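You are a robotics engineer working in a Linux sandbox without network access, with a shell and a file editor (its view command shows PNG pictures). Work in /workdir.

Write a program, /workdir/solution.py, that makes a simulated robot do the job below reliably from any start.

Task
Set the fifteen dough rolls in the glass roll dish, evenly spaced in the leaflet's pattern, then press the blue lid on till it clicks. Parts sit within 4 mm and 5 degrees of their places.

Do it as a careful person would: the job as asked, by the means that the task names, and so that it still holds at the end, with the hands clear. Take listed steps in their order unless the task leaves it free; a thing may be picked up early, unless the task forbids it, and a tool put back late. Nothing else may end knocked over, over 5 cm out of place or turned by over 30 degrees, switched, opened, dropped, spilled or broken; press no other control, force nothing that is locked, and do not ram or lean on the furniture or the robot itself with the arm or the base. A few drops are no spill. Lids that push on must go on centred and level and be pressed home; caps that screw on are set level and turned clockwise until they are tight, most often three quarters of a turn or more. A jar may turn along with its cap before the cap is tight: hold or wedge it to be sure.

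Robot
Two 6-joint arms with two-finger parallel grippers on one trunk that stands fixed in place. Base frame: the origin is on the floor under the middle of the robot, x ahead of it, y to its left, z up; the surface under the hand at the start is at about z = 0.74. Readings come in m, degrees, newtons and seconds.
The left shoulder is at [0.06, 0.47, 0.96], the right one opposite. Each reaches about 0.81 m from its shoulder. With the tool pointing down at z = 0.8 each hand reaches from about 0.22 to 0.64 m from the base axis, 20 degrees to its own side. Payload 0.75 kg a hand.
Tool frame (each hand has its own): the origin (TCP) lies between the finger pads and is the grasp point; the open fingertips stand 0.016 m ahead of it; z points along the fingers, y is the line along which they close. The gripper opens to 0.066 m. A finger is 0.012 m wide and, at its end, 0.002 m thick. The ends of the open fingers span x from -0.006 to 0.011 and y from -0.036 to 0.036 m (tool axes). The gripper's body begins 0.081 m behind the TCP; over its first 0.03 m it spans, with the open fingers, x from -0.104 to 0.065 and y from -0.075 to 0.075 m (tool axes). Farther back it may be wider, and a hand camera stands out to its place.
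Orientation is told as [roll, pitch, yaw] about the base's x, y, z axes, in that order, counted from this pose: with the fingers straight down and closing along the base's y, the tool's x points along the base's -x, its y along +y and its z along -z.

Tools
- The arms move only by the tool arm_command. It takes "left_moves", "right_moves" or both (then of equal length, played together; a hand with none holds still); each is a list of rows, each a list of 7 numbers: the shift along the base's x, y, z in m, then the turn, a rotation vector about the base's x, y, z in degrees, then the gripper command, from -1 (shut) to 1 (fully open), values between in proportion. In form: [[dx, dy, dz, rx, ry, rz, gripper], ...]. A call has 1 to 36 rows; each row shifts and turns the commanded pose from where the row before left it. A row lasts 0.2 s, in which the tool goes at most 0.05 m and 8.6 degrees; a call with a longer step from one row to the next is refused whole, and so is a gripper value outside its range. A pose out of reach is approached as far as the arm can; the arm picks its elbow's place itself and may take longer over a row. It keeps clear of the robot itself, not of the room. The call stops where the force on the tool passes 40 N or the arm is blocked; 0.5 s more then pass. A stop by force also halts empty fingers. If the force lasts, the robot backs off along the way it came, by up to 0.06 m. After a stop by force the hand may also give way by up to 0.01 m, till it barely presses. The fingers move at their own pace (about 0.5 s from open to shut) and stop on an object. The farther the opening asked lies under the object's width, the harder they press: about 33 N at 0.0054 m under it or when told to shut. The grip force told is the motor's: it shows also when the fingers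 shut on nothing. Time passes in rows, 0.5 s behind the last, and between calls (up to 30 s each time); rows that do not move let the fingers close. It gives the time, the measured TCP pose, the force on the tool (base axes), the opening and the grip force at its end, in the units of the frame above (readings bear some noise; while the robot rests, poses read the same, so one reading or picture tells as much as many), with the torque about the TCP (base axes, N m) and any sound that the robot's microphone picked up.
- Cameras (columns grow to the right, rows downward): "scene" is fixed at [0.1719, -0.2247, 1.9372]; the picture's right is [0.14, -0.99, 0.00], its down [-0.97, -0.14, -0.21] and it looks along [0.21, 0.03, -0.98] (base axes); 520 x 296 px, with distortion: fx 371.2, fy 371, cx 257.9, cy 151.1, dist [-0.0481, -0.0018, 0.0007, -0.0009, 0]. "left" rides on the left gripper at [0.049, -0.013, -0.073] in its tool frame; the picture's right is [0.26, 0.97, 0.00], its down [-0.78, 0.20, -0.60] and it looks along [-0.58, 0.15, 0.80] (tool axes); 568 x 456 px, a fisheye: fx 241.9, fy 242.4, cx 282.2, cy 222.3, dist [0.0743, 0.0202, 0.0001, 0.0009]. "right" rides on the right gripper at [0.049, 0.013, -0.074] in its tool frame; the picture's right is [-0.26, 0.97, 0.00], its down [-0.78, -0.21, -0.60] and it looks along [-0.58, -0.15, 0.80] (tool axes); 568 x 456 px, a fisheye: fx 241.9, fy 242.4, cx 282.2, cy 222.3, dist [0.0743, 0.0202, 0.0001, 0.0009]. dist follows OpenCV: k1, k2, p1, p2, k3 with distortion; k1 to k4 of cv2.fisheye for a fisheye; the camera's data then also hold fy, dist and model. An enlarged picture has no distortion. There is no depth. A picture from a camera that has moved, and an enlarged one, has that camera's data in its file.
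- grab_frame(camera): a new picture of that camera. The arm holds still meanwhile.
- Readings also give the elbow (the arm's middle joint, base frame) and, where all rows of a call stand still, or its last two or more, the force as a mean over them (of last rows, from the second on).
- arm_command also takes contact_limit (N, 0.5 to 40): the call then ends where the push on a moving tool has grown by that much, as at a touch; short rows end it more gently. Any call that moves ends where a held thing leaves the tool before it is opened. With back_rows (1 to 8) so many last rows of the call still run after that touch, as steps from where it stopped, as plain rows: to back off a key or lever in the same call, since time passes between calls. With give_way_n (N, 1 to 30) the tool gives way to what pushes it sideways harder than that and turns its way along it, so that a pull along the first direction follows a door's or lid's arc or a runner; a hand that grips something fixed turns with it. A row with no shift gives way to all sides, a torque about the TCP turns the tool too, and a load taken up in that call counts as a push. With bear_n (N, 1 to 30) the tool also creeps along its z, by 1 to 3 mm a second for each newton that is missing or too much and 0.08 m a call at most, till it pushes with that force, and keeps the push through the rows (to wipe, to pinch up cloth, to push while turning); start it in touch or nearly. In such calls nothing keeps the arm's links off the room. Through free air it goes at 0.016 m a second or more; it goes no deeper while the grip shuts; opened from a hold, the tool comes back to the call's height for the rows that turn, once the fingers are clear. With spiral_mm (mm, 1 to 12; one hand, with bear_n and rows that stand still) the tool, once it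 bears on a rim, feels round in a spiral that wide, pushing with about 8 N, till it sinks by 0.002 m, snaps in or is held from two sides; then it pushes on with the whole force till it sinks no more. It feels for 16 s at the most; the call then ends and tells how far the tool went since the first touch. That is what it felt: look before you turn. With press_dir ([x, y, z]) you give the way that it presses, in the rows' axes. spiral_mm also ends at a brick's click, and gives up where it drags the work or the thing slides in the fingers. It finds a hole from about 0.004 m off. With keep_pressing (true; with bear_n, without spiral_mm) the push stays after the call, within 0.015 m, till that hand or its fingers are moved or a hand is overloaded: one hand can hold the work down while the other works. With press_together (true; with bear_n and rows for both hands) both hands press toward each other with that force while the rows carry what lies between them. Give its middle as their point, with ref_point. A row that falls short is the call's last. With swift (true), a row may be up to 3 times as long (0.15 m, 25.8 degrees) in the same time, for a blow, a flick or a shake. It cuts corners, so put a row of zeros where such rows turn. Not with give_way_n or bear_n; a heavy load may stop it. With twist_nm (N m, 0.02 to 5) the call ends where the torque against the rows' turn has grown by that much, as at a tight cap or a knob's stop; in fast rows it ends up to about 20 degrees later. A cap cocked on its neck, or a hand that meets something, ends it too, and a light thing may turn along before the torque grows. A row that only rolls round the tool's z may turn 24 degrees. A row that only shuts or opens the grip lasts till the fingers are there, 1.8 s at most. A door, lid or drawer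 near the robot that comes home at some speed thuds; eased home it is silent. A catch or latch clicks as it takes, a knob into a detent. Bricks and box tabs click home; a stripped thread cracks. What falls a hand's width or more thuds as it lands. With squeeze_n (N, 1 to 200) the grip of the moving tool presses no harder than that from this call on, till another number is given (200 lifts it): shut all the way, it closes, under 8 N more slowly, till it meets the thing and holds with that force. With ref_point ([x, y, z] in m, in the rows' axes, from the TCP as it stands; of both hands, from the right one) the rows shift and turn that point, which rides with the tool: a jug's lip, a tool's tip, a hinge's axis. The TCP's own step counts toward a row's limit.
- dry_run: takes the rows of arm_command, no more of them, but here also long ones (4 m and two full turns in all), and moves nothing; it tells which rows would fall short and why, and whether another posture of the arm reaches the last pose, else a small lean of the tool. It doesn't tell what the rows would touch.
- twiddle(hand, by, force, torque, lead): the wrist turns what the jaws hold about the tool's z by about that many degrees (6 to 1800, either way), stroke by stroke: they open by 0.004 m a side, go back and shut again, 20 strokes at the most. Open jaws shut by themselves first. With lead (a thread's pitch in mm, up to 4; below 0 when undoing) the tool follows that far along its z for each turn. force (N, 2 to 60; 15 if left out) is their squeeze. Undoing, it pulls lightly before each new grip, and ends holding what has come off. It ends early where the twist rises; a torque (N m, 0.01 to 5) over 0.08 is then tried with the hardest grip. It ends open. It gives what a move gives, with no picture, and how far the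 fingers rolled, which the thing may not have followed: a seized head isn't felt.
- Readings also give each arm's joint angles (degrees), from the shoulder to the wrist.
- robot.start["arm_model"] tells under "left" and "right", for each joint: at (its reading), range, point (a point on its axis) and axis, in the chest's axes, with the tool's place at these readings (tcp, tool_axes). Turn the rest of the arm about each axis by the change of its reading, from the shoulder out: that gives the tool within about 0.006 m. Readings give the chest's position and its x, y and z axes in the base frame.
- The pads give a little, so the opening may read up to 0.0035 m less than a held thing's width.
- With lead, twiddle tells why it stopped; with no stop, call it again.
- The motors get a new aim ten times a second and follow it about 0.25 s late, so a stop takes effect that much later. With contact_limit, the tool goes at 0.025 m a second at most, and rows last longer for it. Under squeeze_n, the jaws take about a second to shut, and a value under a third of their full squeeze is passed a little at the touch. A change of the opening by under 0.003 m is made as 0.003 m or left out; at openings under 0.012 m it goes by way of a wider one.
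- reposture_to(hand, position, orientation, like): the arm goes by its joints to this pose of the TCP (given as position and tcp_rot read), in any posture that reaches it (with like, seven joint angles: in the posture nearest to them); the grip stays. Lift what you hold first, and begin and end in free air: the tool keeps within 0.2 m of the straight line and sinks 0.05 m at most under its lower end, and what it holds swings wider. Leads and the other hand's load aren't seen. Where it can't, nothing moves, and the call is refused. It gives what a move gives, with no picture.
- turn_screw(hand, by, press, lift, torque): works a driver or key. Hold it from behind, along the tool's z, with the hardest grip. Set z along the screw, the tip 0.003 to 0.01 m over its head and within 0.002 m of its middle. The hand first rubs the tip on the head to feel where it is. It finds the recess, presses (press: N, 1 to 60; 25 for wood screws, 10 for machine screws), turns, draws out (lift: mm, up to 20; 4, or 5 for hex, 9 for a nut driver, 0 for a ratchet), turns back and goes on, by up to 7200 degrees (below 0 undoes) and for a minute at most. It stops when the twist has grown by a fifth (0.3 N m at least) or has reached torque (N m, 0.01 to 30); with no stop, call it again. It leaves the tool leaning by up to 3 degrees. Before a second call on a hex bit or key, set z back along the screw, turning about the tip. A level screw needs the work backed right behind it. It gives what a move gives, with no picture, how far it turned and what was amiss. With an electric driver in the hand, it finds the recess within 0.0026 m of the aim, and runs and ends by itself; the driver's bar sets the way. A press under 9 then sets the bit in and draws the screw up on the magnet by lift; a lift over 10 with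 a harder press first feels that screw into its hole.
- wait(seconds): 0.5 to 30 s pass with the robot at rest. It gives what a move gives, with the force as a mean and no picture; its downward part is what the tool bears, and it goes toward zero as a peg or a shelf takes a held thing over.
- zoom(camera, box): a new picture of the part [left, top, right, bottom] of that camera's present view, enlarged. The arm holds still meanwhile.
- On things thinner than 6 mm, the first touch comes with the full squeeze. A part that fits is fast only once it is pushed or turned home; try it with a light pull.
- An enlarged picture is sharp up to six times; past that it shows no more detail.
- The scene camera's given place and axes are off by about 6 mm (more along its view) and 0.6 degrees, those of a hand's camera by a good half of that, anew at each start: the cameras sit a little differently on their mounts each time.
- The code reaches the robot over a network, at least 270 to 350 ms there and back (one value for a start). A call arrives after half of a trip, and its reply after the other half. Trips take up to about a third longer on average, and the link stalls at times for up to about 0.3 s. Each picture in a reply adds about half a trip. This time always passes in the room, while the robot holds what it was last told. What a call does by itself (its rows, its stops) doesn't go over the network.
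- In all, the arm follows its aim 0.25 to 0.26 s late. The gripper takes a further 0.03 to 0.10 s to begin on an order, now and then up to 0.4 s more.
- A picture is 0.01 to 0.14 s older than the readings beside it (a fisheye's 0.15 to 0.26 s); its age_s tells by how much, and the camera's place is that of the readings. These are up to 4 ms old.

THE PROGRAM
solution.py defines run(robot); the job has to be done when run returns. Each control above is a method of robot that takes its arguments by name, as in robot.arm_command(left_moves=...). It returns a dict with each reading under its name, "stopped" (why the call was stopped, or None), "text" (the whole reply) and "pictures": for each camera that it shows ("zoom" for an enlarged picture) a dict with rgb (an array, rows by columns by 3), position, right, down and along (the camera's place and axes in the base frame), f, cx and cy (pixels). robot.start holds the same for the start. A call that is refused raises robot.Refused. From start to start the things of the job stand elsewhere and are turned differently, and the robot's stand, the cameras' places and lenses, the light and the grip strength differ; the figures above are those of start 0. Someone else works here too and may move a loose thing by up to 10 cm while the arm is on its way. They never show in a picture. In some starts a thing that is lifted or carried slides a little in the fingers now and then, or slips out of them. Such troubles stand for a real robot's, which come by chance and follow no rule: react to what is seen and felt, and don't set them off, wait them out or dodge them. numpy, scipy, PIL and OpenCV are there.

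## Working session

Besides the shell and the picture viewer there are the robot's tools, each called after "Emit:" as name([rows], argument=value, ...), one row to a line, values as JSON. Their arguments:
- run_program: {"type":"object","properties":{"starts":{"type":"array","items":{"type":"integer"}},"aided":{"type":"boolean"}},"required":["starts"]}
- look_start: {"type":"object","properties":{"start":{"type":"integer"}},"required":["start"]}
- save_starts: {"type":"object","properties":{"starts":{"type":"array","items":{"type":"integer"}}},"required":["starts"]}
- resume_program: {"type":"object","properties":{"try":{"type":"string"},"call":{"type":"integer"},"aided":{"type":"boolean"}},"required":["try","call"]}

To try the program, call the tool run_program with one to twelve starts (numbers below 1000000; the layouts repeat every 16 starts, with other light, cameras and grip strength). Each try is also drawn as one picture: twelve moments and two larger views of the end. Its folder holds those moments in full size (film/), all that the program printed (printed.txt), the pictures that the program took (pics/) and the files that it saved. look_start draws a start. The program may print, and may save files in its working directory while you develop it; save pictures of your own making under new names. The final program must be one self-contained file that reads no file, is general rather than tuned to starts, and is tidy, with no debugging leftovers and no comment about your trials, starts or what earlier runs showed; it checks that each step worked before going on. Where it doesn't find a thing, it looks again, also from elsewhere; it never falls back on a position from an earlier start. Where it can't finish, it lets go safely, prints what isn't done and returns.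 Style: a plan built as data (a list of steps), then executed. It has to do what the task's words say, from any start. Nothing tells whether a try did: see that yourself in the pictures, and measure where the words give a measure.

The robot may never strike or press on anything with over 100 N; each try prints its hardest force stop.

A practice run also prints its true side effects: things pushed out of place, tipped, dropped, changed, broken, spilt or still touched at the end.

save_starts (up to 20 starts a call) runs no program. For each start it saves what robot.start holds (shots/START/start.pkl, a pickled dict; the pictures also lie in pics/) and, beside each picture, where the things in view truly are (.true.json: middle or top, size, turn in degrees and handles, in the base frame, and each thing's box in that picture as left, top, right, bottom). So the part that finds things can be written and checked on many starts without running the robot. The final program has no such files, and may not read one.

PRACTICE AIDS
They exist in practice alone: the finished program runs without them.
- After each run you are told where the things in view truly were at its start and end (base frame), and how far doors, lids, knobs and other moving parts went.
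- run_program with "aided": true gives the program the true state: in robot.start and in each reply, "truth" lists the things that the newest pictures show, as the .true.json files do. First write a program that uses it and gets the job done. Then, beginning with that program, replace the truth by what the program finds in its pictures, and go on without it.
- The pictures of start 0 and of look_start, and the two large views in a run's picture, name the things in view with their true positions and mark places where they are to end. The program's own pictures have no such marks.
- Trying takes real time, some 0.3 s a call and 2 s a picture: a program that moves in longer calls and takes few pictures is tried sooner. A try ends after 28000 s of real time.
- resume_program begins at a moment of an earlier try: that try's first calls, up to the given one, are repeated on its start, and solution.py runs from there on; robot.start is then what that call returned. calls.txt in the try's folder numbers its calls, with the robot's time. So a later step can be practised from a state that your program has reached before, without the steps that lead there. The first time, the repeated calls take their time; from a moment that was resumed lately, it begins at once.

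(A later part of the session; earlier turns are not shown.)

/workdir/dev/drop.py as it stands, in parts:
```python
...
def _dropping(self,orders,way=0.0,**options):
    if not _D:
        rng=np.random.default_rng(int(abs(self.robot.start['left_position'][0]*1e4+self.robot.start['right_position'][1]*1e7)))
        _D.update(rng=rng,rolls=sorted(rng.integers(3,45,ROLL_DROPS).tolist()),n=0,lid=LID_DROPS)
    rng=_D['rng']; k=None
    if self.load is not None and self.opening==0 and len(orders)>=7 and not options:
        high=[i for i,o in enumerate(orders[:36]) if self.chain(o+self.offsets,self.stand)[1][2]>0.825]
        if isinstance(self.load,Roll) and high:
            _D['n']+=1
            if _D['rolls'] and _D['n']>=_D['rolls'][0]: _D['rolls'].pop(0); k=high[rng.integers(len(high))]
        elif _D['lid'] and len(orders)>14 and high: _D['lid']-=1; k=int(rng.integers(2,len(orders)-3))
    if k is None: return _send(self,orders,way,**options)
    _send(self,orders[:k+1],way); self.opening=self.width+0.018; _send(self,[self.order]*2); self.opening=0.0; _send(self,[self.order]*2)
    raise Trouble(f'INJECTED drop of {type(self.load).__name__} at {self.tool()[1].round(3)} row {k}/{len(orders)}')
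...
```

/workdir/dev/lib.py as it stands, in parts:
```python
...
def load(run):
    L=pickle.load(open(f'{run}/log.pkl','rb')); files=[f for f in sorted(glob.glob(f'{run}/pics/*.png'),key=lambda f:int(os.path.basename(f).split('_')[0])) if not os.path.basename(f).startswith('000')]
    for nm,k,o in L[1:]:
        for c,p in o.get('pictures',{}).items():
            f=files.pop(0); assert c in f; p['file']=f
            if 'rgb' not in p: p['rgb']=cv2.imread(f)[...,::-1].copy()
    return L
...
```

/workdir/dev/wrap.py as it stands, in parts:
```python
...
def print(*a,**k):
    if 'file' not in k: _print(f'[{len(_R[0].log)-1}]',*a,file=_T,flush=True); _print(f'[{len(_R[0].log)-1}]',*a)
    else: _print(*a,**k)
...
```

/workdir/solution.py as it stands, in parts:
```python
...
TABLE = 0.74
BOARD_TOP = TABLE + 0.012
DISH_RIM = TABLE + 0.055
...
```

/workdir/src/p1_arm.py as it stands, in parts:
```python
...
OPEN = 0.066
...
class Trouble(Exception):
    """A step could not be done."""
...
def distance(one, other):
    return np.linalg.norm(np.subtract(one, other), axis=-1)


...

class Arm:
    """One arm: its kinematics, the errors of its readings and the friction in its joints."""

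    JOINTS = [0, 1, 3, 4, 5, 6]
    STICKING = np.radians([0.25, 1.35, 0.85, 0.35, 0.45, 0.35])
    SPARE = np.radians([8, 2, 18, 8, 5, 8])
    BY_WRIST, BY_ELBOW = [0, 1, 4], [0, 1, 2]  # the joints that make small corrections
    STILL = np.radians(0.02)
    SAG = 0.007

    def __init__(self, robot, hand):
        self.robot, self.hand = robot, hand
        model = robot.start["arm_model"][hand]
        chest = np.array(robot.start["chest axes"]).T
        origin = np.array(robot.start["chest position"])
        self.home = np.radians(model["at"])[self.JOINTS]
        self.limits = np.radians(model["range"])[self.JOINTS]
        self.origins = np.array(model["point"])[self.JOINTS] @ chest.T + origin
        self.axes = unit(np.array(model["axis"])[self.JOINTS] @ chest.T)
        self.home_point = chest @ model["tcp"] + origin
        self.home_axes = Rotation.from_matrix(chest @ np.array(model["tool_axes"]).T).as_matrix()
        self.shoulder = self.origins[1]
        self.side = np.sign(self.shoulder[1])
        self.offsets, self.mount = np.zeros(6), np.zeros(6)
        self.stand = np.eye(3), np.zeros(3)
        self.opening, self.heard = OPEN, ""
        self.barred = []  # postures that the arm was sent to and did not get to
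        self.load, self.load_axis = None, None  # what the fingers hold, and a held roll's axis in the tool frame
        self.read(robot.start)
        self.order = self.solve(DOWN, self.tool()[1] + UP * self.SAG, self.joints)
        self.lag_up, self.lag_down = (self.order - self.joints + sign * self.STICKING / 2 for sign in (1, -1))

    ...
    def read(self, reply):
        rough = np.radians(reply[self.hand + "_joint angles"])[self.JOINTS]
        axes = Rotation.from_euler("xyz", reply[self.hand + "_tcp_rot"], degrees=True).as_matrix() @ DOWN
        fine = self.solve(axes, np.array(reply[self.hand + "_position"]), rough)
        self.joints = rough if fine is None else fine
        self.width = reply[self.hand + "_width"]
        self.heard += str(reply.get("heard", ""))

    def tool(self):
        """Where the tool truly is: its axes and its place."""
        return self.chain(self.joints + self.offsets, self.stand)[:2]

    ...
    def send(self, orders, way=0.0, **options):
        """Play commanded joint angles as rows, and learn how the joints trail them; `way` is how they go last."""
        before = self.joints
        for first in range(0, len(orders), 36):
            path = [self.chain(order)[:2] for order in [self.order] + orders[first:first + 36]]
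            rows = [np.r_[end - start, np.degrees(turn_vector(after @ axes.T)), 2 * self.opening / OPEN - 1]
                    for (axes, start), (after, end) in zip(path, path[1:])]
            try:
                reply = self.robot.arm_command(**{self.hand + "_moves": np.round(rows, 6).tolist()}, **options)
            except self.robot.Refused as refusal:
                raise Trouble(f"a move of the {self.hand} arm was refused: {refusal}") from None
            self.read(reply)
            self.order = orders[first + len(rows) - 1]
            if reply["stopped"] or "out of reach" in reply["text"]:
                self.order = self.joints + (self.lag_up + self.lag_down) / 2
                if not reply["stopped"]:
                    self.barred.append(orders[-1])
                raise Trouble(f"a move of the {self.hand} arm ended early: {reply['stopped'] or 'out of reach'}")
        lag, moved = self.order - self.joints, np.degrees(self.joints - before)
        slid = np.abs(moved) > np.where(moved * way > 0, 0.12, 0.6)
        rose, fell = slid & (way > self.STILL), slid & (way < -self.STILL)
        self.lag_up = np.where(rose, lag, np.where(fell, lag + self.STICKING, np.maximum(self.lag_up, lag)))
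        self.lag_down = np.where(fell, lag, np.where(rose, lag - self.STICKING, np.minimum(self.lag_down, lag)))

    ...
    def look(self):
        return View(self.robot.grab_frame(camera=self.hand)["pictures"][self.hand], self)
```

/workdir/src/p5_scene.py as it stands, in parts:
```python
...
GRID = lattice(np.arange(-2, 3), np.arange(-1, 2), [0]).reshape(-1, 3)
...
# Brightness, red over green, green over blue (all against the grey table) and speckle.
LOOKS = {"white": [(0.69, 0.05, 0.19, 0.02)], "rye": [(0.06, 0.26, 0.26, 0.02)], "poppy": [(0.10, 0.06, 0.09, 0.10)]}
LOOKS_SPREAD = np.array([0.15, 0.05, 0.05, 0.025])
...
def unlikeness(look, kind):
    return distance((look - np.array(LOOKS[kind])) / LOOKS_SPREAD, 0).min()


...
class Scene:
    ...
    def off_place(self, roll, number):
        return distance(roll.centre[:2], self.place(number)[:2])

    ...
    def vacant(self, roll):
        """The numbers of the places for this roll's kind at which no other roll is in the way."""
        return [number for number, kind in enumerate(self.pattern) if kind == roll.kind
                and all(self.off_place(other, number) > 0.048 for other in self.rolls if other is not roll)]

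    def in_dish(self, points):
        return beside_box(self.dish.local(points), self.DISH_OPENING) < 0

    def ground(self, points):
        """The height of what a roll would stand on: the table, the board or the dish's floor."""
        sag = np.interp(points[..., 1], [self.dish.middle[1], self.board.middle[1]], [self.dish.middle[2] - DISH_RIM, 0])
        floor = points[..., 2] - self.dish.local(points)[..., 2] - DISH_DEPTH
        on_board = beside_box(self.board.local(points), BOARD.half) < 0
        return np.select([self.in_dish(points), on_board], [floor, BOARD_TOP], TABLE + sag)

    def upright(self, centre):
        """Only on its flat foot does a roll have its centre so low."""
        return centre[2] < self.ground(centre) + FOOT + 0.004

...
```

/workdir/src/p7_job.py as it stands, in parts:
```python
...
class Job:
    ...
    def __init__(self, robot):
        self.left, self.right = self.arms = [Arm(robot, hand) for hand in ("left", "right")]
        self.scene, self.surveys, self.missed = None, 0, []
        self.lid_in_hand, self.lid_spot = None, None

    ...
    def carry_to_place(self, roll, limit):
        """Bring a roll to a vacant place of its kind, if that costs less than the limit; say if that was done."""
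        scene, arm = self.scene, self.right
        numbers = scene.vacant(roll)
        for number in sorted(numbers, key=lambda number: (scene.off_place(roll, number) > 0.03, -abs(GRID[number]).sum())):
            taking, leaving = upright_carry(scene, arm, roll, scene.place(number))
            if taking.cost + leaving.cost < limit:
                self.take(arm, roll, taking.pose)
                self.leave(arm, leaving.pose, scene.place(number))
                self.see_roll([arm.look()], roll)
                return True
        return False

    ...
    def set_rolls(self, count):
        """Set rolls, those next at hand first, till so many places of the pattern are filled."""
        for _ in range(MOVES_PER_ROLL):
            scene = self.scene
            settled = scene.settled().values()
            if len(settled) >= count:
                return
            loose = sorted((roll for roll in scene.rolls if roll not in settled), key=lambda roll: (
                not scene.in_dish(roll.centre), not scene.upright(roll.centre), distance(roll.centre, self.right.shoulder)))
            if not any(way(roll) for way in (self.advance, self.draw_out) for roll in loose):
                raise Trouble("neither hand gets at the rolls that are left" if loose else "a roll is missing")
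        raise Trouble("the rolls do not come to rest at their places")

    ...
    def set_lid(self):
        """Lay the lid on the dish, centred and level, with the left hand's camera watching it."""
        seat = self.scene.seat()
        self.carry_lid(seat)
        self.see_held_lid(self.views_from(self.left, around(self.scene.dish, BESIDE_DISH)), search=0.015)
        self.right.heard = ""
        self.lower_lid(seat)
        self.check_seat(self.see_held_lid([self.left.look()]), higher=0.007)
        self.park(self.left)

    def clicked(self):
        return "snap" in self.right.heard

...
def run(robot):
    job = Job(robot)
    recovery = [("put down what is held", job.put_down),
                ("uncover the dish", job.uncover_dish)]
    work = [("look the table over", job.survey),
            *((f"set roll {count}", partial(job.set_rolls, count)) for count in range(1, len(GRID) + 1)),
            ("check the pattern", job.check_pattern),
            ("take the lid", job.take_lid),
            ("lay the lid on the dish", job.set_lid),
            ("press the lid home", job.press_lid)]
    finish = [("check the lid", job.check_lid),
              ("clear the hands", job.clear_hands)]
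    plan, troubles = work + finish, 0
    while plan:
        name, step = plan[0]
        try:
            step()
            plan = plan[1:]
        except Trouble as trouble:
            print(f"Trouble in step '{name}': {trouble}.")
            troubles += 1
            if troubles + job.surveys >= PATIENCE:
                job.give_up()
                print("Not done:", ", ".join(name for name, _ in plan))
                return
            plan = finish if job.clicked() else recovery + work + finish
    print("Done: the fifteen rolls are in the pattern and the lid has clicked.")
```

```bash
cd /workdir; cp -r src dev/src_bak4; python3 - <<'E'
def sub(f,a,b):
    s=open(f).read(); assert s.count(a)==1,(f,a,s.count(a)); open(f,'w').write(s.replace(a,b))
f='src/p1_arm.py'
sub(f,'''class Arm:
    """One arm:''','''class Link:
    """The robot's controls, and the sounds that their replies have told of."""

    def __init__(self, robot):
        self.robot, self.start, self.heard = robot, robot.start, ""

    def call(self, control, **arguments):
        try:
            reply = getattr(self.robot, control)(**arguments)
        except self.robot.Refused as refusal:
            raise Trouble(f"{control} was refused: {refusal}") from None
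        self.heard += str(reply.get("heard", ""))
        return reply


class Arm:
    """One arm:''')
sub(f,'''    def __init__(self, robot, hand):
        self.robot, self.hand = robot, hand
        model = robot.start["arm_model"][hand]
        chest = np.array(robot.start["chest axes"]).T
        origin = np.array(robot.start["chest position"])
''','''    def __init__(self, link, hand):
        self.link, self.hand = link, hand
        model = link.start["arm_model"][hand]
        chest = np.array(link.start["chest axes"]).T
        origin = np.array(link.start["chest position"])
''')
sub(f,'''        self.opening, self.heard = OPEN, ""
''','''        self.opening = OPEN
''')
sub(f,'self.read(robot.start)','self.read(link.start)')
sub(f,'''        self.heard += str(reply.get("heard", ""))

    def tool''','''
    def tool''')
sub(f,'''            try:
                reply = self.robot.arm_command(**{self.hand + "_moves": np.round(rows, 6).tolist()}, **options)
            except self.robot.Refused as refusal:
                raise Trouble(f"a move of the {self.hand} arm was refused: {refusal}") from None
''','''            reply = self.link.call("arm_command", **{self.hand + "_moves": np.round(rows, 6).tolist()}, **options)
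''')
sub(f,'self.robot.grab_frame(camera=self.hand)','self.link.call("grab_frame", camera=self.hand)')
f='src/p7_job.py'
sub(f,'''        self.left, self.right = self.arms = [Arm(robot, hand) for hand in ("left", "right")]
''','''        self.link = Link(robot)
        self.left, self.right = self.arms = [Arm(self.link, hand) for hand in ("left", "right")]
''')
sub(f,'self.right.heard = ""','self.link.heard = ""')
sub(f,'"snap" in self.right.heard','"snap" in self.link.heard')
sub(f,'''        except Trouble as trouble:
''','''        except (Trouble, ValueError) as trouble:  # a fit with nothing to go by fails with a ValueError
''')
f='src/p5_scene.py'
sub(f,'''{"white": [(0.69, 0.05, 0.19, 0.02)], "rye": [(0.06, 0.26, 0.26, 0.02)], "poppy": [(0.10, 0.06, 0.09, 0.10)]}''','''{"white": (0.69, 0.05, 0.19, 0.02), "rye": (0.06, 0.26, 0.26, 0.02), "poppy": (0.10, 0.06, 0.09, 0.10)}''')
sub(f,'''distance((look - np.array(LOOKS[kind])) / LOOKS_SPREAD, 0).min()''','''np.linalg.norm((look - LOOKS[kind]) / LOOKS_SPREAD)''')
sub('dev/drop.py',"self.robot.start['left_position'][0]*1e4+self.robot.start","self.link.start['left_position'][0]*1e4+self.link.start")
E
awk 'length>120{print FILENAME": "FNR": "length": "$0}' src/*.py; cat src/p*.py > /tmp/all.py; python3 -m pyflakes /tmp/all.py; python3 - <<'E'
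import re,ast
s=open('/tmp/all.py').read(); t=ast.parse(s)
names=set()
for n in ast.walk(t):
    if isinstance(n,(ast.FunctionDef,ast.ClassDef)): names.add(n.name)
    if isinstance(n,ast.Name) and n.id.isupper(): names.add(n.id)
    if isinstance(n,ast.Attribute) and isinstance(n.ctx,ast.Store): names.add(n.attr)
print([n for n in names if len(re.findall(r'\b'+n+r'\b',s))<2])
E
python3 - <<'E'
import pickle,glob,collections
C=collections.Counter()
for r in glob.glob('/workdir/runs/01[26]_*/log.pkl'):
    L=pickle.load(open(r,'rb'))
    for k,(nm,a,o) in enumerate(L):
        if o.get('heard'): C[nm,str(o['heard'])[:70],a.get('bear_n')]+=1
for k,v in C.most_common(): print(v,k)
E
```

```text
src/p5_scene.py: 159: 121:         sag = np.interp(points[..., 1], [self.dish.middle[1], self.board.middle[1]], [self.dish.middle[2] - DISH_RIM, 0])
src/p7_job.py: 273: 123:         for number in sorted(numbers, key=lambda number: (scene.off_place(roll, number) > 0.03, -abs(GRID[number]).sum())):
src/p7_job.py: 305: 124:                 not scene.in_dish(roll.centre), not scene.upright(roll.centre), distance(roll.centre, self.right.shoulder)))
['run']
24 ('arm_command', 'snap', 22)
8 ('arm_command', 'thud', None)
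1 ('arm_command', 'thud, thud', None)
python3.13: No module named pyflakes
```

```bash
cd /workdir; python3 - <<'E'
def sub(f,a,b):
    s=open(f).read(); assert s.count(a)==1,(f,a,s.count(a)); open(f,'w').write(s.replace(a,b))
sub('src/p5_scene.py','''        sag = np.interp(points[..., 1], [self.dish.middle[1], self.board.middle[1]], [self.dish.middle[2] - DISH_RIM, 0])
''','''        table = np.interp(points[..., 1], [self.dish.middle[1], self.board.middle[1]],
                          [TABLE + self.dish.middle[2] - DISH_RIM, TABLE])
''')
sub('src/p5_scene.py','[floor, BOARD_TOP], TABLE + sag)','[floor, BOARD_TOP], table)')
f='src/p7_job.py'
sub(f,'''        numbers = scene.vacant(roll)
        for number in sorted(numbers, key=lambda number: (scene.off_place(roll, number) > 0.03, -abs(GRID[number]).sum())):
''','''        outer_first = sorted(scene.vacant(roll), key=lambda number: -abs(GRID[number]).sum())
        for number in sorted(outer_first, key=lambda number: scene.off_place(roll, number) > 0.03):
''')
sub(f,'''            loose = sorted((roll for roll in scene.rolls if roll not in settled), key=lambda roll: (
                not scene.in_dish(roll.centre), not scene.upright(roll.centre), distance(roll.centre, self.right.shoulder)))
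''','''            loose = [roll for roll in scene.rolls if roll not in settled]
            loose.sort(key=lambda roll: (not scene.in_dish(roll.centre), not scene.upright(roll.centre),
                                         distance(roll.centre, self.right.shoulder)))
''')
E
awk 'length>120{print FILENAME": "FNR": "length}' src/*.py; cat src/p*.py > solution.py; python3 -m py_compile solution.py; timeout 500 python3 dev/dry.py runs/016_start10[1-4]; md5sum solution.py
```

```text
016_start101 5 r12>13 r11>12 r11>12 r9>11 r10>9 r10>11 l12>13 r12>5 l14>13 r12>5 l15>13 r13>13 l14>13 r12>5 l13>12 r12>5 l16>13 r12>4 l15>13 r12>5 l13>12 r13>9 l16P>13 S r13>9 | redo 16 5 15 12 2 12 12 2 12 12 2 12 16 5 15
016_start102 6 r14>13 r13>13 r12>5 r12>13 r13>12 r12>5 r11>8 r9>11 r10>11 l13>13 r13>2 l13>13 r12>5 l14>13 r13>13 l11>12 r13>10 l13>13 r13>4 l11>12 r12>3 | redo 16 5 24 12 1 14 12 1 14 12 1 14 15 5 21
016_start103 7 r11>5 r11>11 r13>13 r12>8 l13>13 r12>4 r10>5 r10>8 r11>11 l12>12 r13>13 l12>13 r13>13 l13>13 r12>5 l14>13 r13>11 l12>12 r12>5 l13>12 r12>5 l14>13 r13>4 | redo 15 5 16 12 2 12 12 1 15 12 1 14 15 5 16
016_start104 8 r13>13 r13>13 r13>13 r12>12 r10>8 r11>4 r11>5 r10>5 r11>9 l12>12 r12>2 r12>10 r11>11 l14>12 r11>5 l11>11 r12>2 l13>12 r12>4 | redo 16 5 23 12 1 14 12 2 14 11 2 15 16 5 23
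1a8f5ccb2c236323fb782b193d47593d  solution.py
```

Emit:
run_program(starts=[208,209,210,211,212,213,214,215,216,217,218,219], aided=false)

```text
start 208: the program ran to its end; ended at 1506 s after 703 calls; force stops 0; side effects: none; picture: runs/019_start208/film.png
truly, at the start (base frame, m): glass roll dish middle [0.353, -0.263, 0.767], turned -91.0 degrees; rye dough roll middle [0.462, 0.161, 0.77], turned 60.0 degrees; white dough roll middle [0.258, -0.015, 0.77], turned 129.0 degrees; poppy seed dough roll middle [0.535, 0.167, 0.77], turned 90.0 degrees; white dough roll middle [0.509, 0.249, 0.758], turned -139.0 degrees; rye dough roll middle [0.25, 0.096, 0.77], turned 77.0 degrees; white dough roll middle [0.541, -0.176, 0.758], turned 112.0 degrees; poppy seed dough roll middle [0.436, 0.069, 0.77], turned 97.0 degrees; rye dough roll middle [0.269, 0.236, 0.758], turned -99.0 degrees; poppy seed dough roll middle [0.622, 0.094, 0.758], turned -128.0 degrees; white dough roll middle [0.453, -0.014, 0.77], turned 158.0 degrees; rye dough roll middle [0.333, 0.004, 0.77], turned 0.0 degrees; white dough roll middle [0.427, 0.233, 0.758], turned -89.0 degrees; poppy seed dough roll middle [0.338, 0.255, 0.758], turned -2.0 degrees; white dough roll middle [0.529, 0.065, 0.77], turned -157.0 degrees; rye dough roll middle [0.566, -0.043, 0.758], turned -24.0 degrees
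truly, at the end (base frame, m): roll dish lid middle [0.353, -0.263, 0.811], turned 89.0 degrees
Trouble in step 'set roll 15': a white roll is not where it was.
Done: the fifteen rolls are in the pattern and the lid has clicked.

start 209: the program ran to its end; ended at 1550 s after 676 calls; force stops 0; side effects: none; picture: runs/019_start209/film.png
truly, at the start (base frame, m): glass roll dish middle [0.337, -0.216, 0.767], turned -89.0 degrees; rye dough roll middle [0.599, 0.275, 0.758], turned -159.0 degrees; white dough roll middle [0.218, 0.081, 0.77], turned -42.0 degrees; poppy seed dough roll middle [0.276, 0.307, 0.758], turned -93.0 degrees; white dough roll middle [0.352, 0.244, 0.77], turned -34.0 degrees; rye dough roll middle [0.435, 0.219, 0.77], turned -94.0 degrees; white dough roll middle [0.373, 0.057, 0.77], turned -73.0 degrees; poppy seed dough roll middle [0.291, 0.148, 0.77], turned -152.0 degrees; rye dough roll middle [0.45, 0.086, 0.77], turned 9.0 degrees; poppy seed dough roll middle [0.508, 0.317, 0.758], turned -48.0 degrees; white dough roll middle [0.367, 0.313, 0.758], turned 175.0 degrees; rye dough roll middle [0.554, 0.056, 0.764], turned 136.0 degrees; white dough roll middle [0.544, -0.018, 0.758], turned 96.0 degrees; poppy seed dough roll middle [0.26, 0.235, 0.77], turned -60.0 degrees; white dough roll middle [0.547, -0.128, 0.758], turned 165.0 degrees; rye dough roll middle [0.57, 0.149, 0.758], turned -68.0 degrees
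truly, at the end (base frame, m): roll dish lid middle [0.338, -0.216, 0.811], turned 91.0 degrees; floured roll board middle [0.361, 0.148, 0.746], turned -92.0 degrees
Done: the fifteen rolls are in the pattern and the lid has clicked.

start 210: the program ran to its end; ended at 1072 s after 517 calls; force stops 1, the hardest at 40 N; side effects: none; picture: runs/019_start210/film.png
truly, at the start (base frame, m): glass roll dish middle [0.366, -0.363, 0.767], turned -92.0 degrees; rye dough roll middle [0.616, 0.071, 0.758], turned 150.0 degrees; white dough roll middle [0.245, -0.082, 0.77], turned -40.0 degrees; poppy seed dough roll middle [0.616, -0.086, 0.758], turned 139.0 degrees; white dough roll middle [0.388, -0.012, 0.77], turned 81.0 degrees; rye dough roll middle [0.245, 0.064, 0.77], turned 110.0 degrees; white dough roll middle [0.583, -0.336, 0.758], turned -2.0 degrees; poppy seed dough roll middle [0.546, -0.161, 0.758], turned -80.0 degrees; rye dough roll middle [0.568, -0.236, 0.758], turned -41.0 degrees; poppy seed dough roll middle [0.541, -0.083, 0.77], turned -109.0 degrees; white dough roll middle [0.241, -0.007, 0.77], turned 0.0 degrees; rye dough roll middle [0.312, -0.084, 0.77], turned 50.0 degrees; white dough roll middle [0.463, 0.163, 0.758], turned 162.0 degrees; poppy seed dough roll middle [0.309, 0.155, 0.758], turned -47.0 degrees; white dough roll middle [0.425, -0.094, 0.77], turned -168.0 degrees; rye dough roll middle [0.494, -0.011, 0.77], turned 176.0 degrees
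truly, at the end (base frame, m): roll dish lid middle [0.366, -0.363, 0.811], turned 88.0 degrees
Trouble in step 'check the lid': a move of the right arm ended early: stopped in row 1 (right hand): the force on the tool passed its limit at 40 N (the readings are from after the stop); the commanded pose is now the measured one.
Done: the fifteen rolls are in the pattern and the lid has clicked.

start 211: the program ran to its end; ended at 1353 s after 622 calls; force stops 0; side effects: none; picture: runs/019_start211/film.png
truly, at the start (base frame, m): glass roll dish middle [0.357, -0.246, 0.767], turned -89.0 degrees; rye dough roll middle [0.382, 0.247, 0.758], turned 61.0 degrees; white dough roll middle [0.296, 0.005, 0.77], turned -153.0 degrees; poppy seed dough roll middle [0.475, 0.154, 0.77], turned -32.0 degrees; white dough roll middle [0.386, 0.167, 0.77], turned 60.0 degrees; rye dough roll middle [0.279, 0.161, 0.77], turned -170.0 degrees; white dough roll middle [0.498, 0.244, 0.758], turned -98.0 degrees; poppy seed dough roll middle [0.619, 0.064, 0.758], turned -40.0 degrees; rye dough roll middle [0.384, 0.091, 0.77], turned -100.0 degrees; poppy seed dough roll middle [0.575, -0.222, 0.758], turned -97.0 degrees; white dough roll middle [0.241, 0.093, 0.77], turned 0.0 degrees; rye dough roll middle [0.544, -0.116, 0.758], turned -148.0 degrees; white dough roll middle [0.374, -0.003, 0.77], turned -104.0 degrees; poppy seed dough roll middle [0.3, 0.253, 0.758], turned -48.0 degrees; white dough roll middle [0.46, 0.038, 0.77], turned 80.0 degrees; rye dough roll middle [0.543, 0.007, 0.77], turned -41.0 degrees
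truly, at the end (base frame, m): roll dish lid middle [0.357, -0.247, 0.811], turned 91.0 degrees
Trouble in step 'set roll 11': a poppy roll is not where it was.
Done: the fifteen rolls are in the pattern and the lid has clicked.

start 212: the program ran to its end; ended at 1110 s after 501 calls; force stops 0; side effects: none; picture: runs/019_start212/film.png
truly, at the start (base frame, m): glass roll dish middle [0.375, -0.35, 0.767], turned -90.0 degrees; rye dough roll middle [0.47, 0.143, 0.758], turned 126.0 degrees; white dough roll middle [0.245, -0.082, 0.77], turned -40.0 degrees; poppy seed dough roll middle [0.619, -0.072, 0.758], turned 17.0 degrees; white dough roll middle [0.43, 0.038, 0.77], turned 19.0 degrees; rye dough roll middle [0.301, 0.068, 0.77], turned -25.0 degrees; white dough roll middle [0.521, -0.111, 0.77], turned 106.0 degrees; poppy seed dough roll middle [0.542, 0.056, 0.77], turned -16.0 degrees; rye dough roll middle [0.43, -0.111, 0.77], turned -171.0 degrees; poppy seed dough roll middle [0.549, 0.162, 0.758], turned -140.0 degrees; white dough roll middle [0.241, -0.007, 0.77], turned 0.0 degrees; rye dough roll middle [0.386, -0.039, 0.77], turned -155.0 degrees; white dough roll middle [0.368, 0.141, 0.758], turned -158.0 degrees; poppy seed dough roll middle [0.253, 0.145, 0.758], turned -76.0 degrees; white dough roll middle [0.538, -0.225, 0.758], turned -140.0 degrees; rye dough roll middle [0.457, -0.042, 0.77], turned -87.0 degrees
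truly, at the end (base frame, m): roll dish lid middle [0.375, -0.35, 0.811], turned 90.0 degrees
Done: the fifteen rolls are in the pattern and the lid has clicked.

start 213: the program ran to its end; ended at 2124 s after 911 calls; force stops 0; side effects: none; picture: runs/019_start213/film.png
truly, at the start (base frame, m): glass roll dish middle [0.408, -0.213, 0.767], turned -89.0 degrees; rye dough roll middle [0.386, 0.31, 0.758], turned 16.0 degrees; white dough roll middle [0.284, 0.066, 0.77], turned -41.0 degrees; poppy seed dough roll middle [0.602, -0.097, 0.758], turned -142.0 degrees; white dough roll middle [0.427, 0.214, 0.77], turned 59.0 degrees; rye dough roll middle [0.286, 0.213, 0.77], turned 109.0 degrees; white dough roll middle [0.621, -0.201, 0.758], turned 32.0 degrees; poppy seed dough roll middle [0.355, 0.135, 0.77], turned -151.0 degrees; rye dough roll middle [0.424, 0.138, 0.77], turned -101.0 degrees; poppy seed dough roll middle [0.625, 0.129, 0.763], turned -119.0 degrees; white dough roll middle [0.379, 0.059, 0.77], turned 78.0 degrees; rye dough roll middle [0.453, 0.285, 0.758], turned -3.0 degrees; white dough roll middle [0.644, 0.208, 0.758], turned 5.0 degrees; poppy seed dough roll middle [0.319, 0.283, 0.758], turned -83.0 degrees; white dough roll middle [0.486, 0.036, 0.77], turned -109.0 degrees; rye dough roll middle [0.574, 0.322, 0.758], turned 5.0 degrees
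truly, at the end (base frame, m): roll dish lid middle [0.409, -0.213, 0.811], turned 92.0 degrees
Trouble in step 'set roll 12': a rye roll is not where it was.
Done: the fifteen rolls are in the pattern and the lid has clicked.

start 214: the program ran to its end; ended at 1411 s after 600 calls; force stops 0; side effects: none; picture: runs/019_start214/film.png
truly, at the start (base frame, m): glass roll dish middle [0.333, -0.3, 0.767], turned -86.0 degrees; rye dough roll middle [0.428, 0.14, 0.77], turned 76.0 degrees; white dough roll middle [0.245, -0.032, 0.77], turned -40.0 degrees; poppy seed dough roll middle [0.528, 0.037, 0.77], turned 10.0 degrees; white dough roll middle [0.385, 0.214, 0.758], turned 177.0 degrees; rye dough roll middle [0.252, 0.183, 0.758], turned -71.0 degrees; white dough roll middle [0.598, 0.077, 0.758], turned 147.0 degrees; poppy seed dough roll middle [0.482, 0.216, 0.758], turned 159.0 degrees; rye dough roll middle [0.61, 0.167, 0.758], turned 152.0 degrees; poppy seed dough roll middle [0.367, 0.037, 0.77], turned -55.0 degrees; white dough roll middle [0.292, 0.082, 0.77], turned -95.0 degrees; rye dough roll middle [0.559, -0.109, 0.758], turned 168.0 degrees; white dough roll middle [0.527, 0.115, 0.77], turned 100.0 degrees; poppy seed dough roll middle [0.358, 0.11, 0.77], turned 102.0 degrees; white dough roll middle [0.315, -0.033, 0.77], turned 14.0 degrees; roll dish lid middle [0.472, -0.727, 0.766], turned -153.0 degrees
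truly, at the end (base frame, m): roll dish lid middle [0.333, -0.3, 0.811], turned -86.0 degrees
Trouble in step 'set roll 1': a white roll is not where it was.
Done: the fifteen rolls are in the pattern and the lid has clicked.

start 215: the program ran to its end; ended at 1687 s after 729 calls; force stops 0; side effects: none; picture: runs/019_start215/film.png
truly, at the start (base frame, m): glass roll dish middle [0.365, -0.247, 0.767], turned -90.0 degrees; rye dough roll middle [0.502, 0.177, 0.77], turned 75.0 degrees; white dough roll middle [0.431, 0.006, 0.77], turned 162.0 degrees; poppy seed dough roll middle [0.511, 0.101, 0.77], turned 91.0 degrees; white dough roll middle [0.386, 0.167, 0.77], turned 60.0 degrees; rye dough roll middle [0.245, 0.164, 0.77], turned 110.0 degrees; white dough roll middle [0.608, 0.125, 0.758], turned -78.0 degrees; poppy seed dough roll middle [0.297, 0.239, 0.758], turned -120.0 degrees; rye dough roll middle [0.416, 0.091, 0.77], turned -130.0 degrees; poppy seed dough roll middle [0.565, -0.151, 0.758], turned -90.0 degrees; white dough roll middle [0.241, 0.093, 0.77], turned 0.0 degrees; rye dough roll middle [0.312, 0.016, 0.77], turned 50.0 degrees; white dough roll middle [0.517, 0.267, 0.758], turned 153.0 degrees; poppy seed dough roll middle [0.312, 0.162, 0.77], turned 150.0 degrees; white dough roll middle [0.588, 0.217, 0.758], turned 97.0 degrees; rye dough roll middle [0.416, 0.237, 0.758], turned 168.0 degrees
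truly, at the end (base frame, m): roll dish lid middle [0.365, -0.247, 0.811], turned 91.0 degrees
Trouble in step 'set roll 3': a poppy roll is not where it was.
Done: the fifteen rolls are in the pattern and the lid has clicked.

start 216: the program ran to its end; ended at 1381 s after 610 calls; force stops 0; side effects: none; picture: runs/019_start216/film.png
truly, at the start (base frame, m): glass roll dish middle [0.357, -0.36, 0.767], turned -92.0 degrees; rye dough roll middle [0.454, -0.01, 0.77], turned 91.0 degrees; white dough roll middle [0.304, -0.089, 0.77], turned 112.0 degrees; poppy seed dough roll middle [0.614, -0.056, 0.758], turned -99.0 degrees; white dough roll middle [0.356, 0.148, 0.758], turned 78.0 degrees; rye dough roll middle [0.268, 0.145, 0.758], turned 80.0 degrees; white dough roll middle [0.385, -0.096, 0.77], turned 0.0 degrees; poppy seed dough roll middle [0.379, -0.027, 0.77], turned 139.0 degrees; rye dough roll middle [0.46, 0.052, 0.77], turned 13.0 degrees; poppy seed dough roll middle [0.456, -0.097, 0.77], turned -30.0 degrees; white dough roll middle [0.241, -0.007, 0.77], turned 0.0 degrees; rye dough roll middle [0.553, -0.197, 0.758], turned 42.0 degrees; white dough roll middle [0.527, 0.146, 0.758], turned -108.0 degrees; poppy seed dough roll middle [0.343, 0.073, 0.77], turned -151.0 degrees; white dough roll middle [0.445, 0.157, 0.758], turned -146.0 degrees; rye dough roll middle [0.603, 0.057, 0.758], turned 79.0 degrees
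truly, at the end (base frame, m): glass roll dish middle [0.357, -0.36, 0.767], turned -92.0 degrees; roll dish lid middle [0.357, -0.36, 0.811], turned 88.0 degrees
Trouble in step 'set roll 14': a rye roll is not where it was.
Done: the fifteen rolls are in the pattern and the lid has clicked.

start 217: the program ran to its end; ended at 2110 s after 925 calls; force stops 0; side effects: none; picture: runs/019_start217/film.png
truly, at the start (base frame, m): glass roll dish middle [0.375, -0.15, 0.767], turned -90.0 degrees; rye dough roll middle [0.455, 0.261, 0.77], turned -90.0 degrees; white dough roll middle [0.298, 0.351, 0.758], turned -96.0 degrees; poppy seed dough roll middle [0.468, 0.333, 0.758], turned -180.0 degrees; white dough roll middle [0.582, 0.224, 0.764], turned -99.0 degrees; rye dough roll middle [0.245, 0.264, 0.77], turned 110.0 degrees; white dough roll middle [0.534, -0.001, 0.758], turned -176.0 degrees; poppy seed dough roll middle [0.49, 0.164, 0.77], turned 176.0 degrees; rye dough roll middle [0.37, 0.36, 0.758], turned -7.0 degrees; poppy seed dough roll middle [0.588, 0.329, 0.758], turned -99.0 degrees; white dough roll middle [0.241, 0.193, 0.77], turned 0.0 degrees; rye dough roll middle [0.607, 0.083, 0.76], turned 95.0 degrees; white dough roll middle [0.387, 0.147, 0.77], turned 109.0 degrees; poppy seed dough roll middle [0.312, 0.262, 0.77], turned 150.0 degrees; white dough roll middle [0.284, 0.092, 0.77], turned 137.0 degrees; rye dough roll middle [0.55, -0.099, 0.758], turned -51.0 degrees
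truly, at the end (base frame, m): roll dish lid middle [0.375, -0.15, 0.811], turned 90.0 degrees; floured roll board middle [0.385, 0.19, 0.746], turned -90.0 degrees
Trouble in step 'set roll 10': a white roll is not where it was.
Done: the fifteen rolls are in the pattern and the lid has clicked.

start 218: the program ran to its end; ended at 1511 s after 678 calls; force stops 0; side effects: none; picture: runs/019_start218/film.png
truly, at the start (base frame, m): glass roll dish middle [0.37, -0.199, 0.767], turned -92.0 degrees; rye dough roll middle [0.435, 0.211, 0.77], turned 99.0 degrees; white dough roll middle [0.245, 0.068, 0.77], turned -40.0 degrees; poppy seed dough roll middle [0.605, 0.151, 0.758], turned 5.0 degrees; white dough roll middle [0.409, 0.283, 0.758], turned 164.0 degrees; rye dough roll middle [0.327, 0.222, 0.77], turned 4.0 degrees; white dough roll middle [0.481, 0.285, 0.758], turned 142.0 degrees; poppy seed dough roll middle [0.319, 0.051, 0.77], turned 168.0 degrees; rye dough roll middle [0.412, 0.145, 0.77], turned -8.0 degrees; poppy seed dough roll middle [0.513, 0.045, 0.77], turned -93.0 degrees; white dough roll middle [0.241, 0.143, 0.77], turned 0.0 degrees; rye dough roll middle [0.62, 0.08, 0.758], turned 99.0 degrees; white dough roll middle [0.511, 0.156, 0.77], turned -128.0 degrees; poppy seed dough roll middle [0.311, 0.297, 0.758], turned 11.0 degrees; white dough roll middle [0.435, 0.042, 0.77], turned -4.0 degrees; rye dough roll middle [0.601, 0.224, 0.758], turned 49.0 degrees
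truly, at the end (base frame, m): roll dish lid middle [0.37, -0.198, 0.811], turned 88.0 degrees; floured roll board middle [0.385, 0.14, 0.746], turned -90.0 degrees
Done: the fifteen rolls are in the pattern and the lid has clicked.

start 219: the program ran to its end; ended at 1375 s after 630 calls; force stops 1, the hardest at 40 N; side effects: none; picture: runs/019_start219/film.png
truly, at the start (base frame, m): glass roll dish middle [0.339, -0.246, 0.767], turned -95.0 degrees; rye dough roll middle [0.461, 0.11, 0.77], turned -4.0 degrees; white dough roll middle [0.359, 0.239, 0.758], turned 97.0 degrees; poppy seed dough roll middle [0.599, 0.146, 0.758], turned -95.0 degrees; white dough roll middle [0.568, 0.245, 0.758], turned 94.0 degrees; rye dough roll middle [0.245, 0.164, 0.77], turned 110.0 degrees; white dough roll middle [0.42, 0.021, 0.77], turned 93.0 degrees; poppy seed dough roll middle [0.316, 0.087, 0.77], turned -150.0 degrees; rye dough roll middle [0.427, 0.232, 0.758], turned -177.0 degrees; poppy seed dough roll middle [0.545, -0.052, 0.758], turned 50.0 degrees; white dough roll middle [0.241, 0.093, 0.77], turned 0.0 degrees; rye dough roll middle [0.312, 0.016, 0.77], turned 50.0 degrees; white dough roll middle [0.539, 0.04, 0.77], turned 138.0 degrees; poppy seed dough roll middle [0.256, 0.233, 0.758], turned 6.0 degrees; white dough roll middle [0.531, -0.139, 0.758], turned -2.0 degrees; rye dough roll middle [0.379, 0.166, 0.77], turned -29.0 degrees
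truly, at the end (base frame, m): roll dish lid middle [0.339, -0.246, 0.811], turned -95.0 degrees
Trouble in step 'check the lid': a move of the right arm ended early: stopped in row 1 (right hand): the force on the tool passed its limit at 40 N (the readings are from after the stop); the commanded pose is now the measured one.
Done: the fifteen rolls are in the pattern and the lid has clicked.
```

```bash
cd /workdir; ls runs/019_start210 runs/019_start210/film; ls runs/019_start210/pics | tail -14; for s in 210 219 212; do echo == $s; tail -22 runs/019_start$s/calls.txt | cut -c1-260; done
```

```text
runs/019_start210:
calls.txt
film
film.png
pics
printed.txt
solution.py

runs/019_start210/film:
00_0s.png
01_47s.png
02_73s.png
03_126s.png
04_193s.png
05_246s.png
06_341s.png
07_428s.png
08_595s.png
09_825s.png
10_919s.png
11_1072s.png
547_right.json
547_right.png
555_left.json
555_left.png
556_right.json
556_right.png
562_right.json
562_right.png
564_right.json
564_right.png
566_right.json
566_right.png
568_right.json
568_right.png
== 210
496 1021.0 s grab_frame
497 1023.1 s arm_command
498 1024.5 s arm_command
499 1025.9 s arm_command
500 1027.3 s arm_command
501 1028.8 s arm_command
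502 1031.2 s arm_command
503 1031.5 s grab_frame
504 1032.0 s grab_frame
505 1037.8 s arm_command
506 1040.6 s arm_command
507 1043.5 s arm_command
508 1044.5 s arm_command
509 1049.4 s arm_command
510 1049.7 s grab_frame
511 1055.1 s arm_command
512 1055.4 s grab_frame
513 1063.6 s arm_command
514 1064.0 s grab_frame
515 1068.6 s arm_command
516 1068.9 s grab_frame
517 1071.7 s arm_command
== 219
609 1323.9 s arm_command
610 1325.4 s arm_command
611 1326.9 s arm_command
612 1328.3 s arm_command
613 1329.8 s arm_command
614 1331.3 s arm_command
615 1333.6 s arm_command
616 1334.0 s grab_frame
617 1334.5 s grab_frame
618 1339.8 s arm_command
619 1342.7 s arm_command
620 1345.6 s arm_command
621 1346.7 s arm_command
622 1351.4 s arm_command
623 1351.7 s grab_frame
624 1357.2 s arm_command
625 1357.5 s grab_frame
626 1365.8 s arm_command
627 1366.2 s grab_frame
628 1370.9 s arm_command
629 1371.2 s grab_frame
630 1374.5 s arm_command
== 212
480 1057.8 s arm_command
481 1059.2 s arm_command
482 1060.7 s arm_command
483 1062.2 s arm_command
484 1063.6 s arm_command
485 1065.9 s arm_command
486 1066.3 s grab_frame
487 1066.8 s grab_frame
488 1072.5 s arm_command
489 1075.4 s arm_command
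490 1078.3 s arm_command
491 1079.7 s arm_command
492 1082.2 s arm_command
493 1087.0 s arm_command
494 1087.4 s grab_frame
495 1092.8 s arm_command
496 1093.2 s grab_frame
497 1101.4 s arm_command
498 1101.8 s grab_frame
499 1106.4 s arm_command
500 1106.8 s grab_frame
501 1109.6 s arm_command
```

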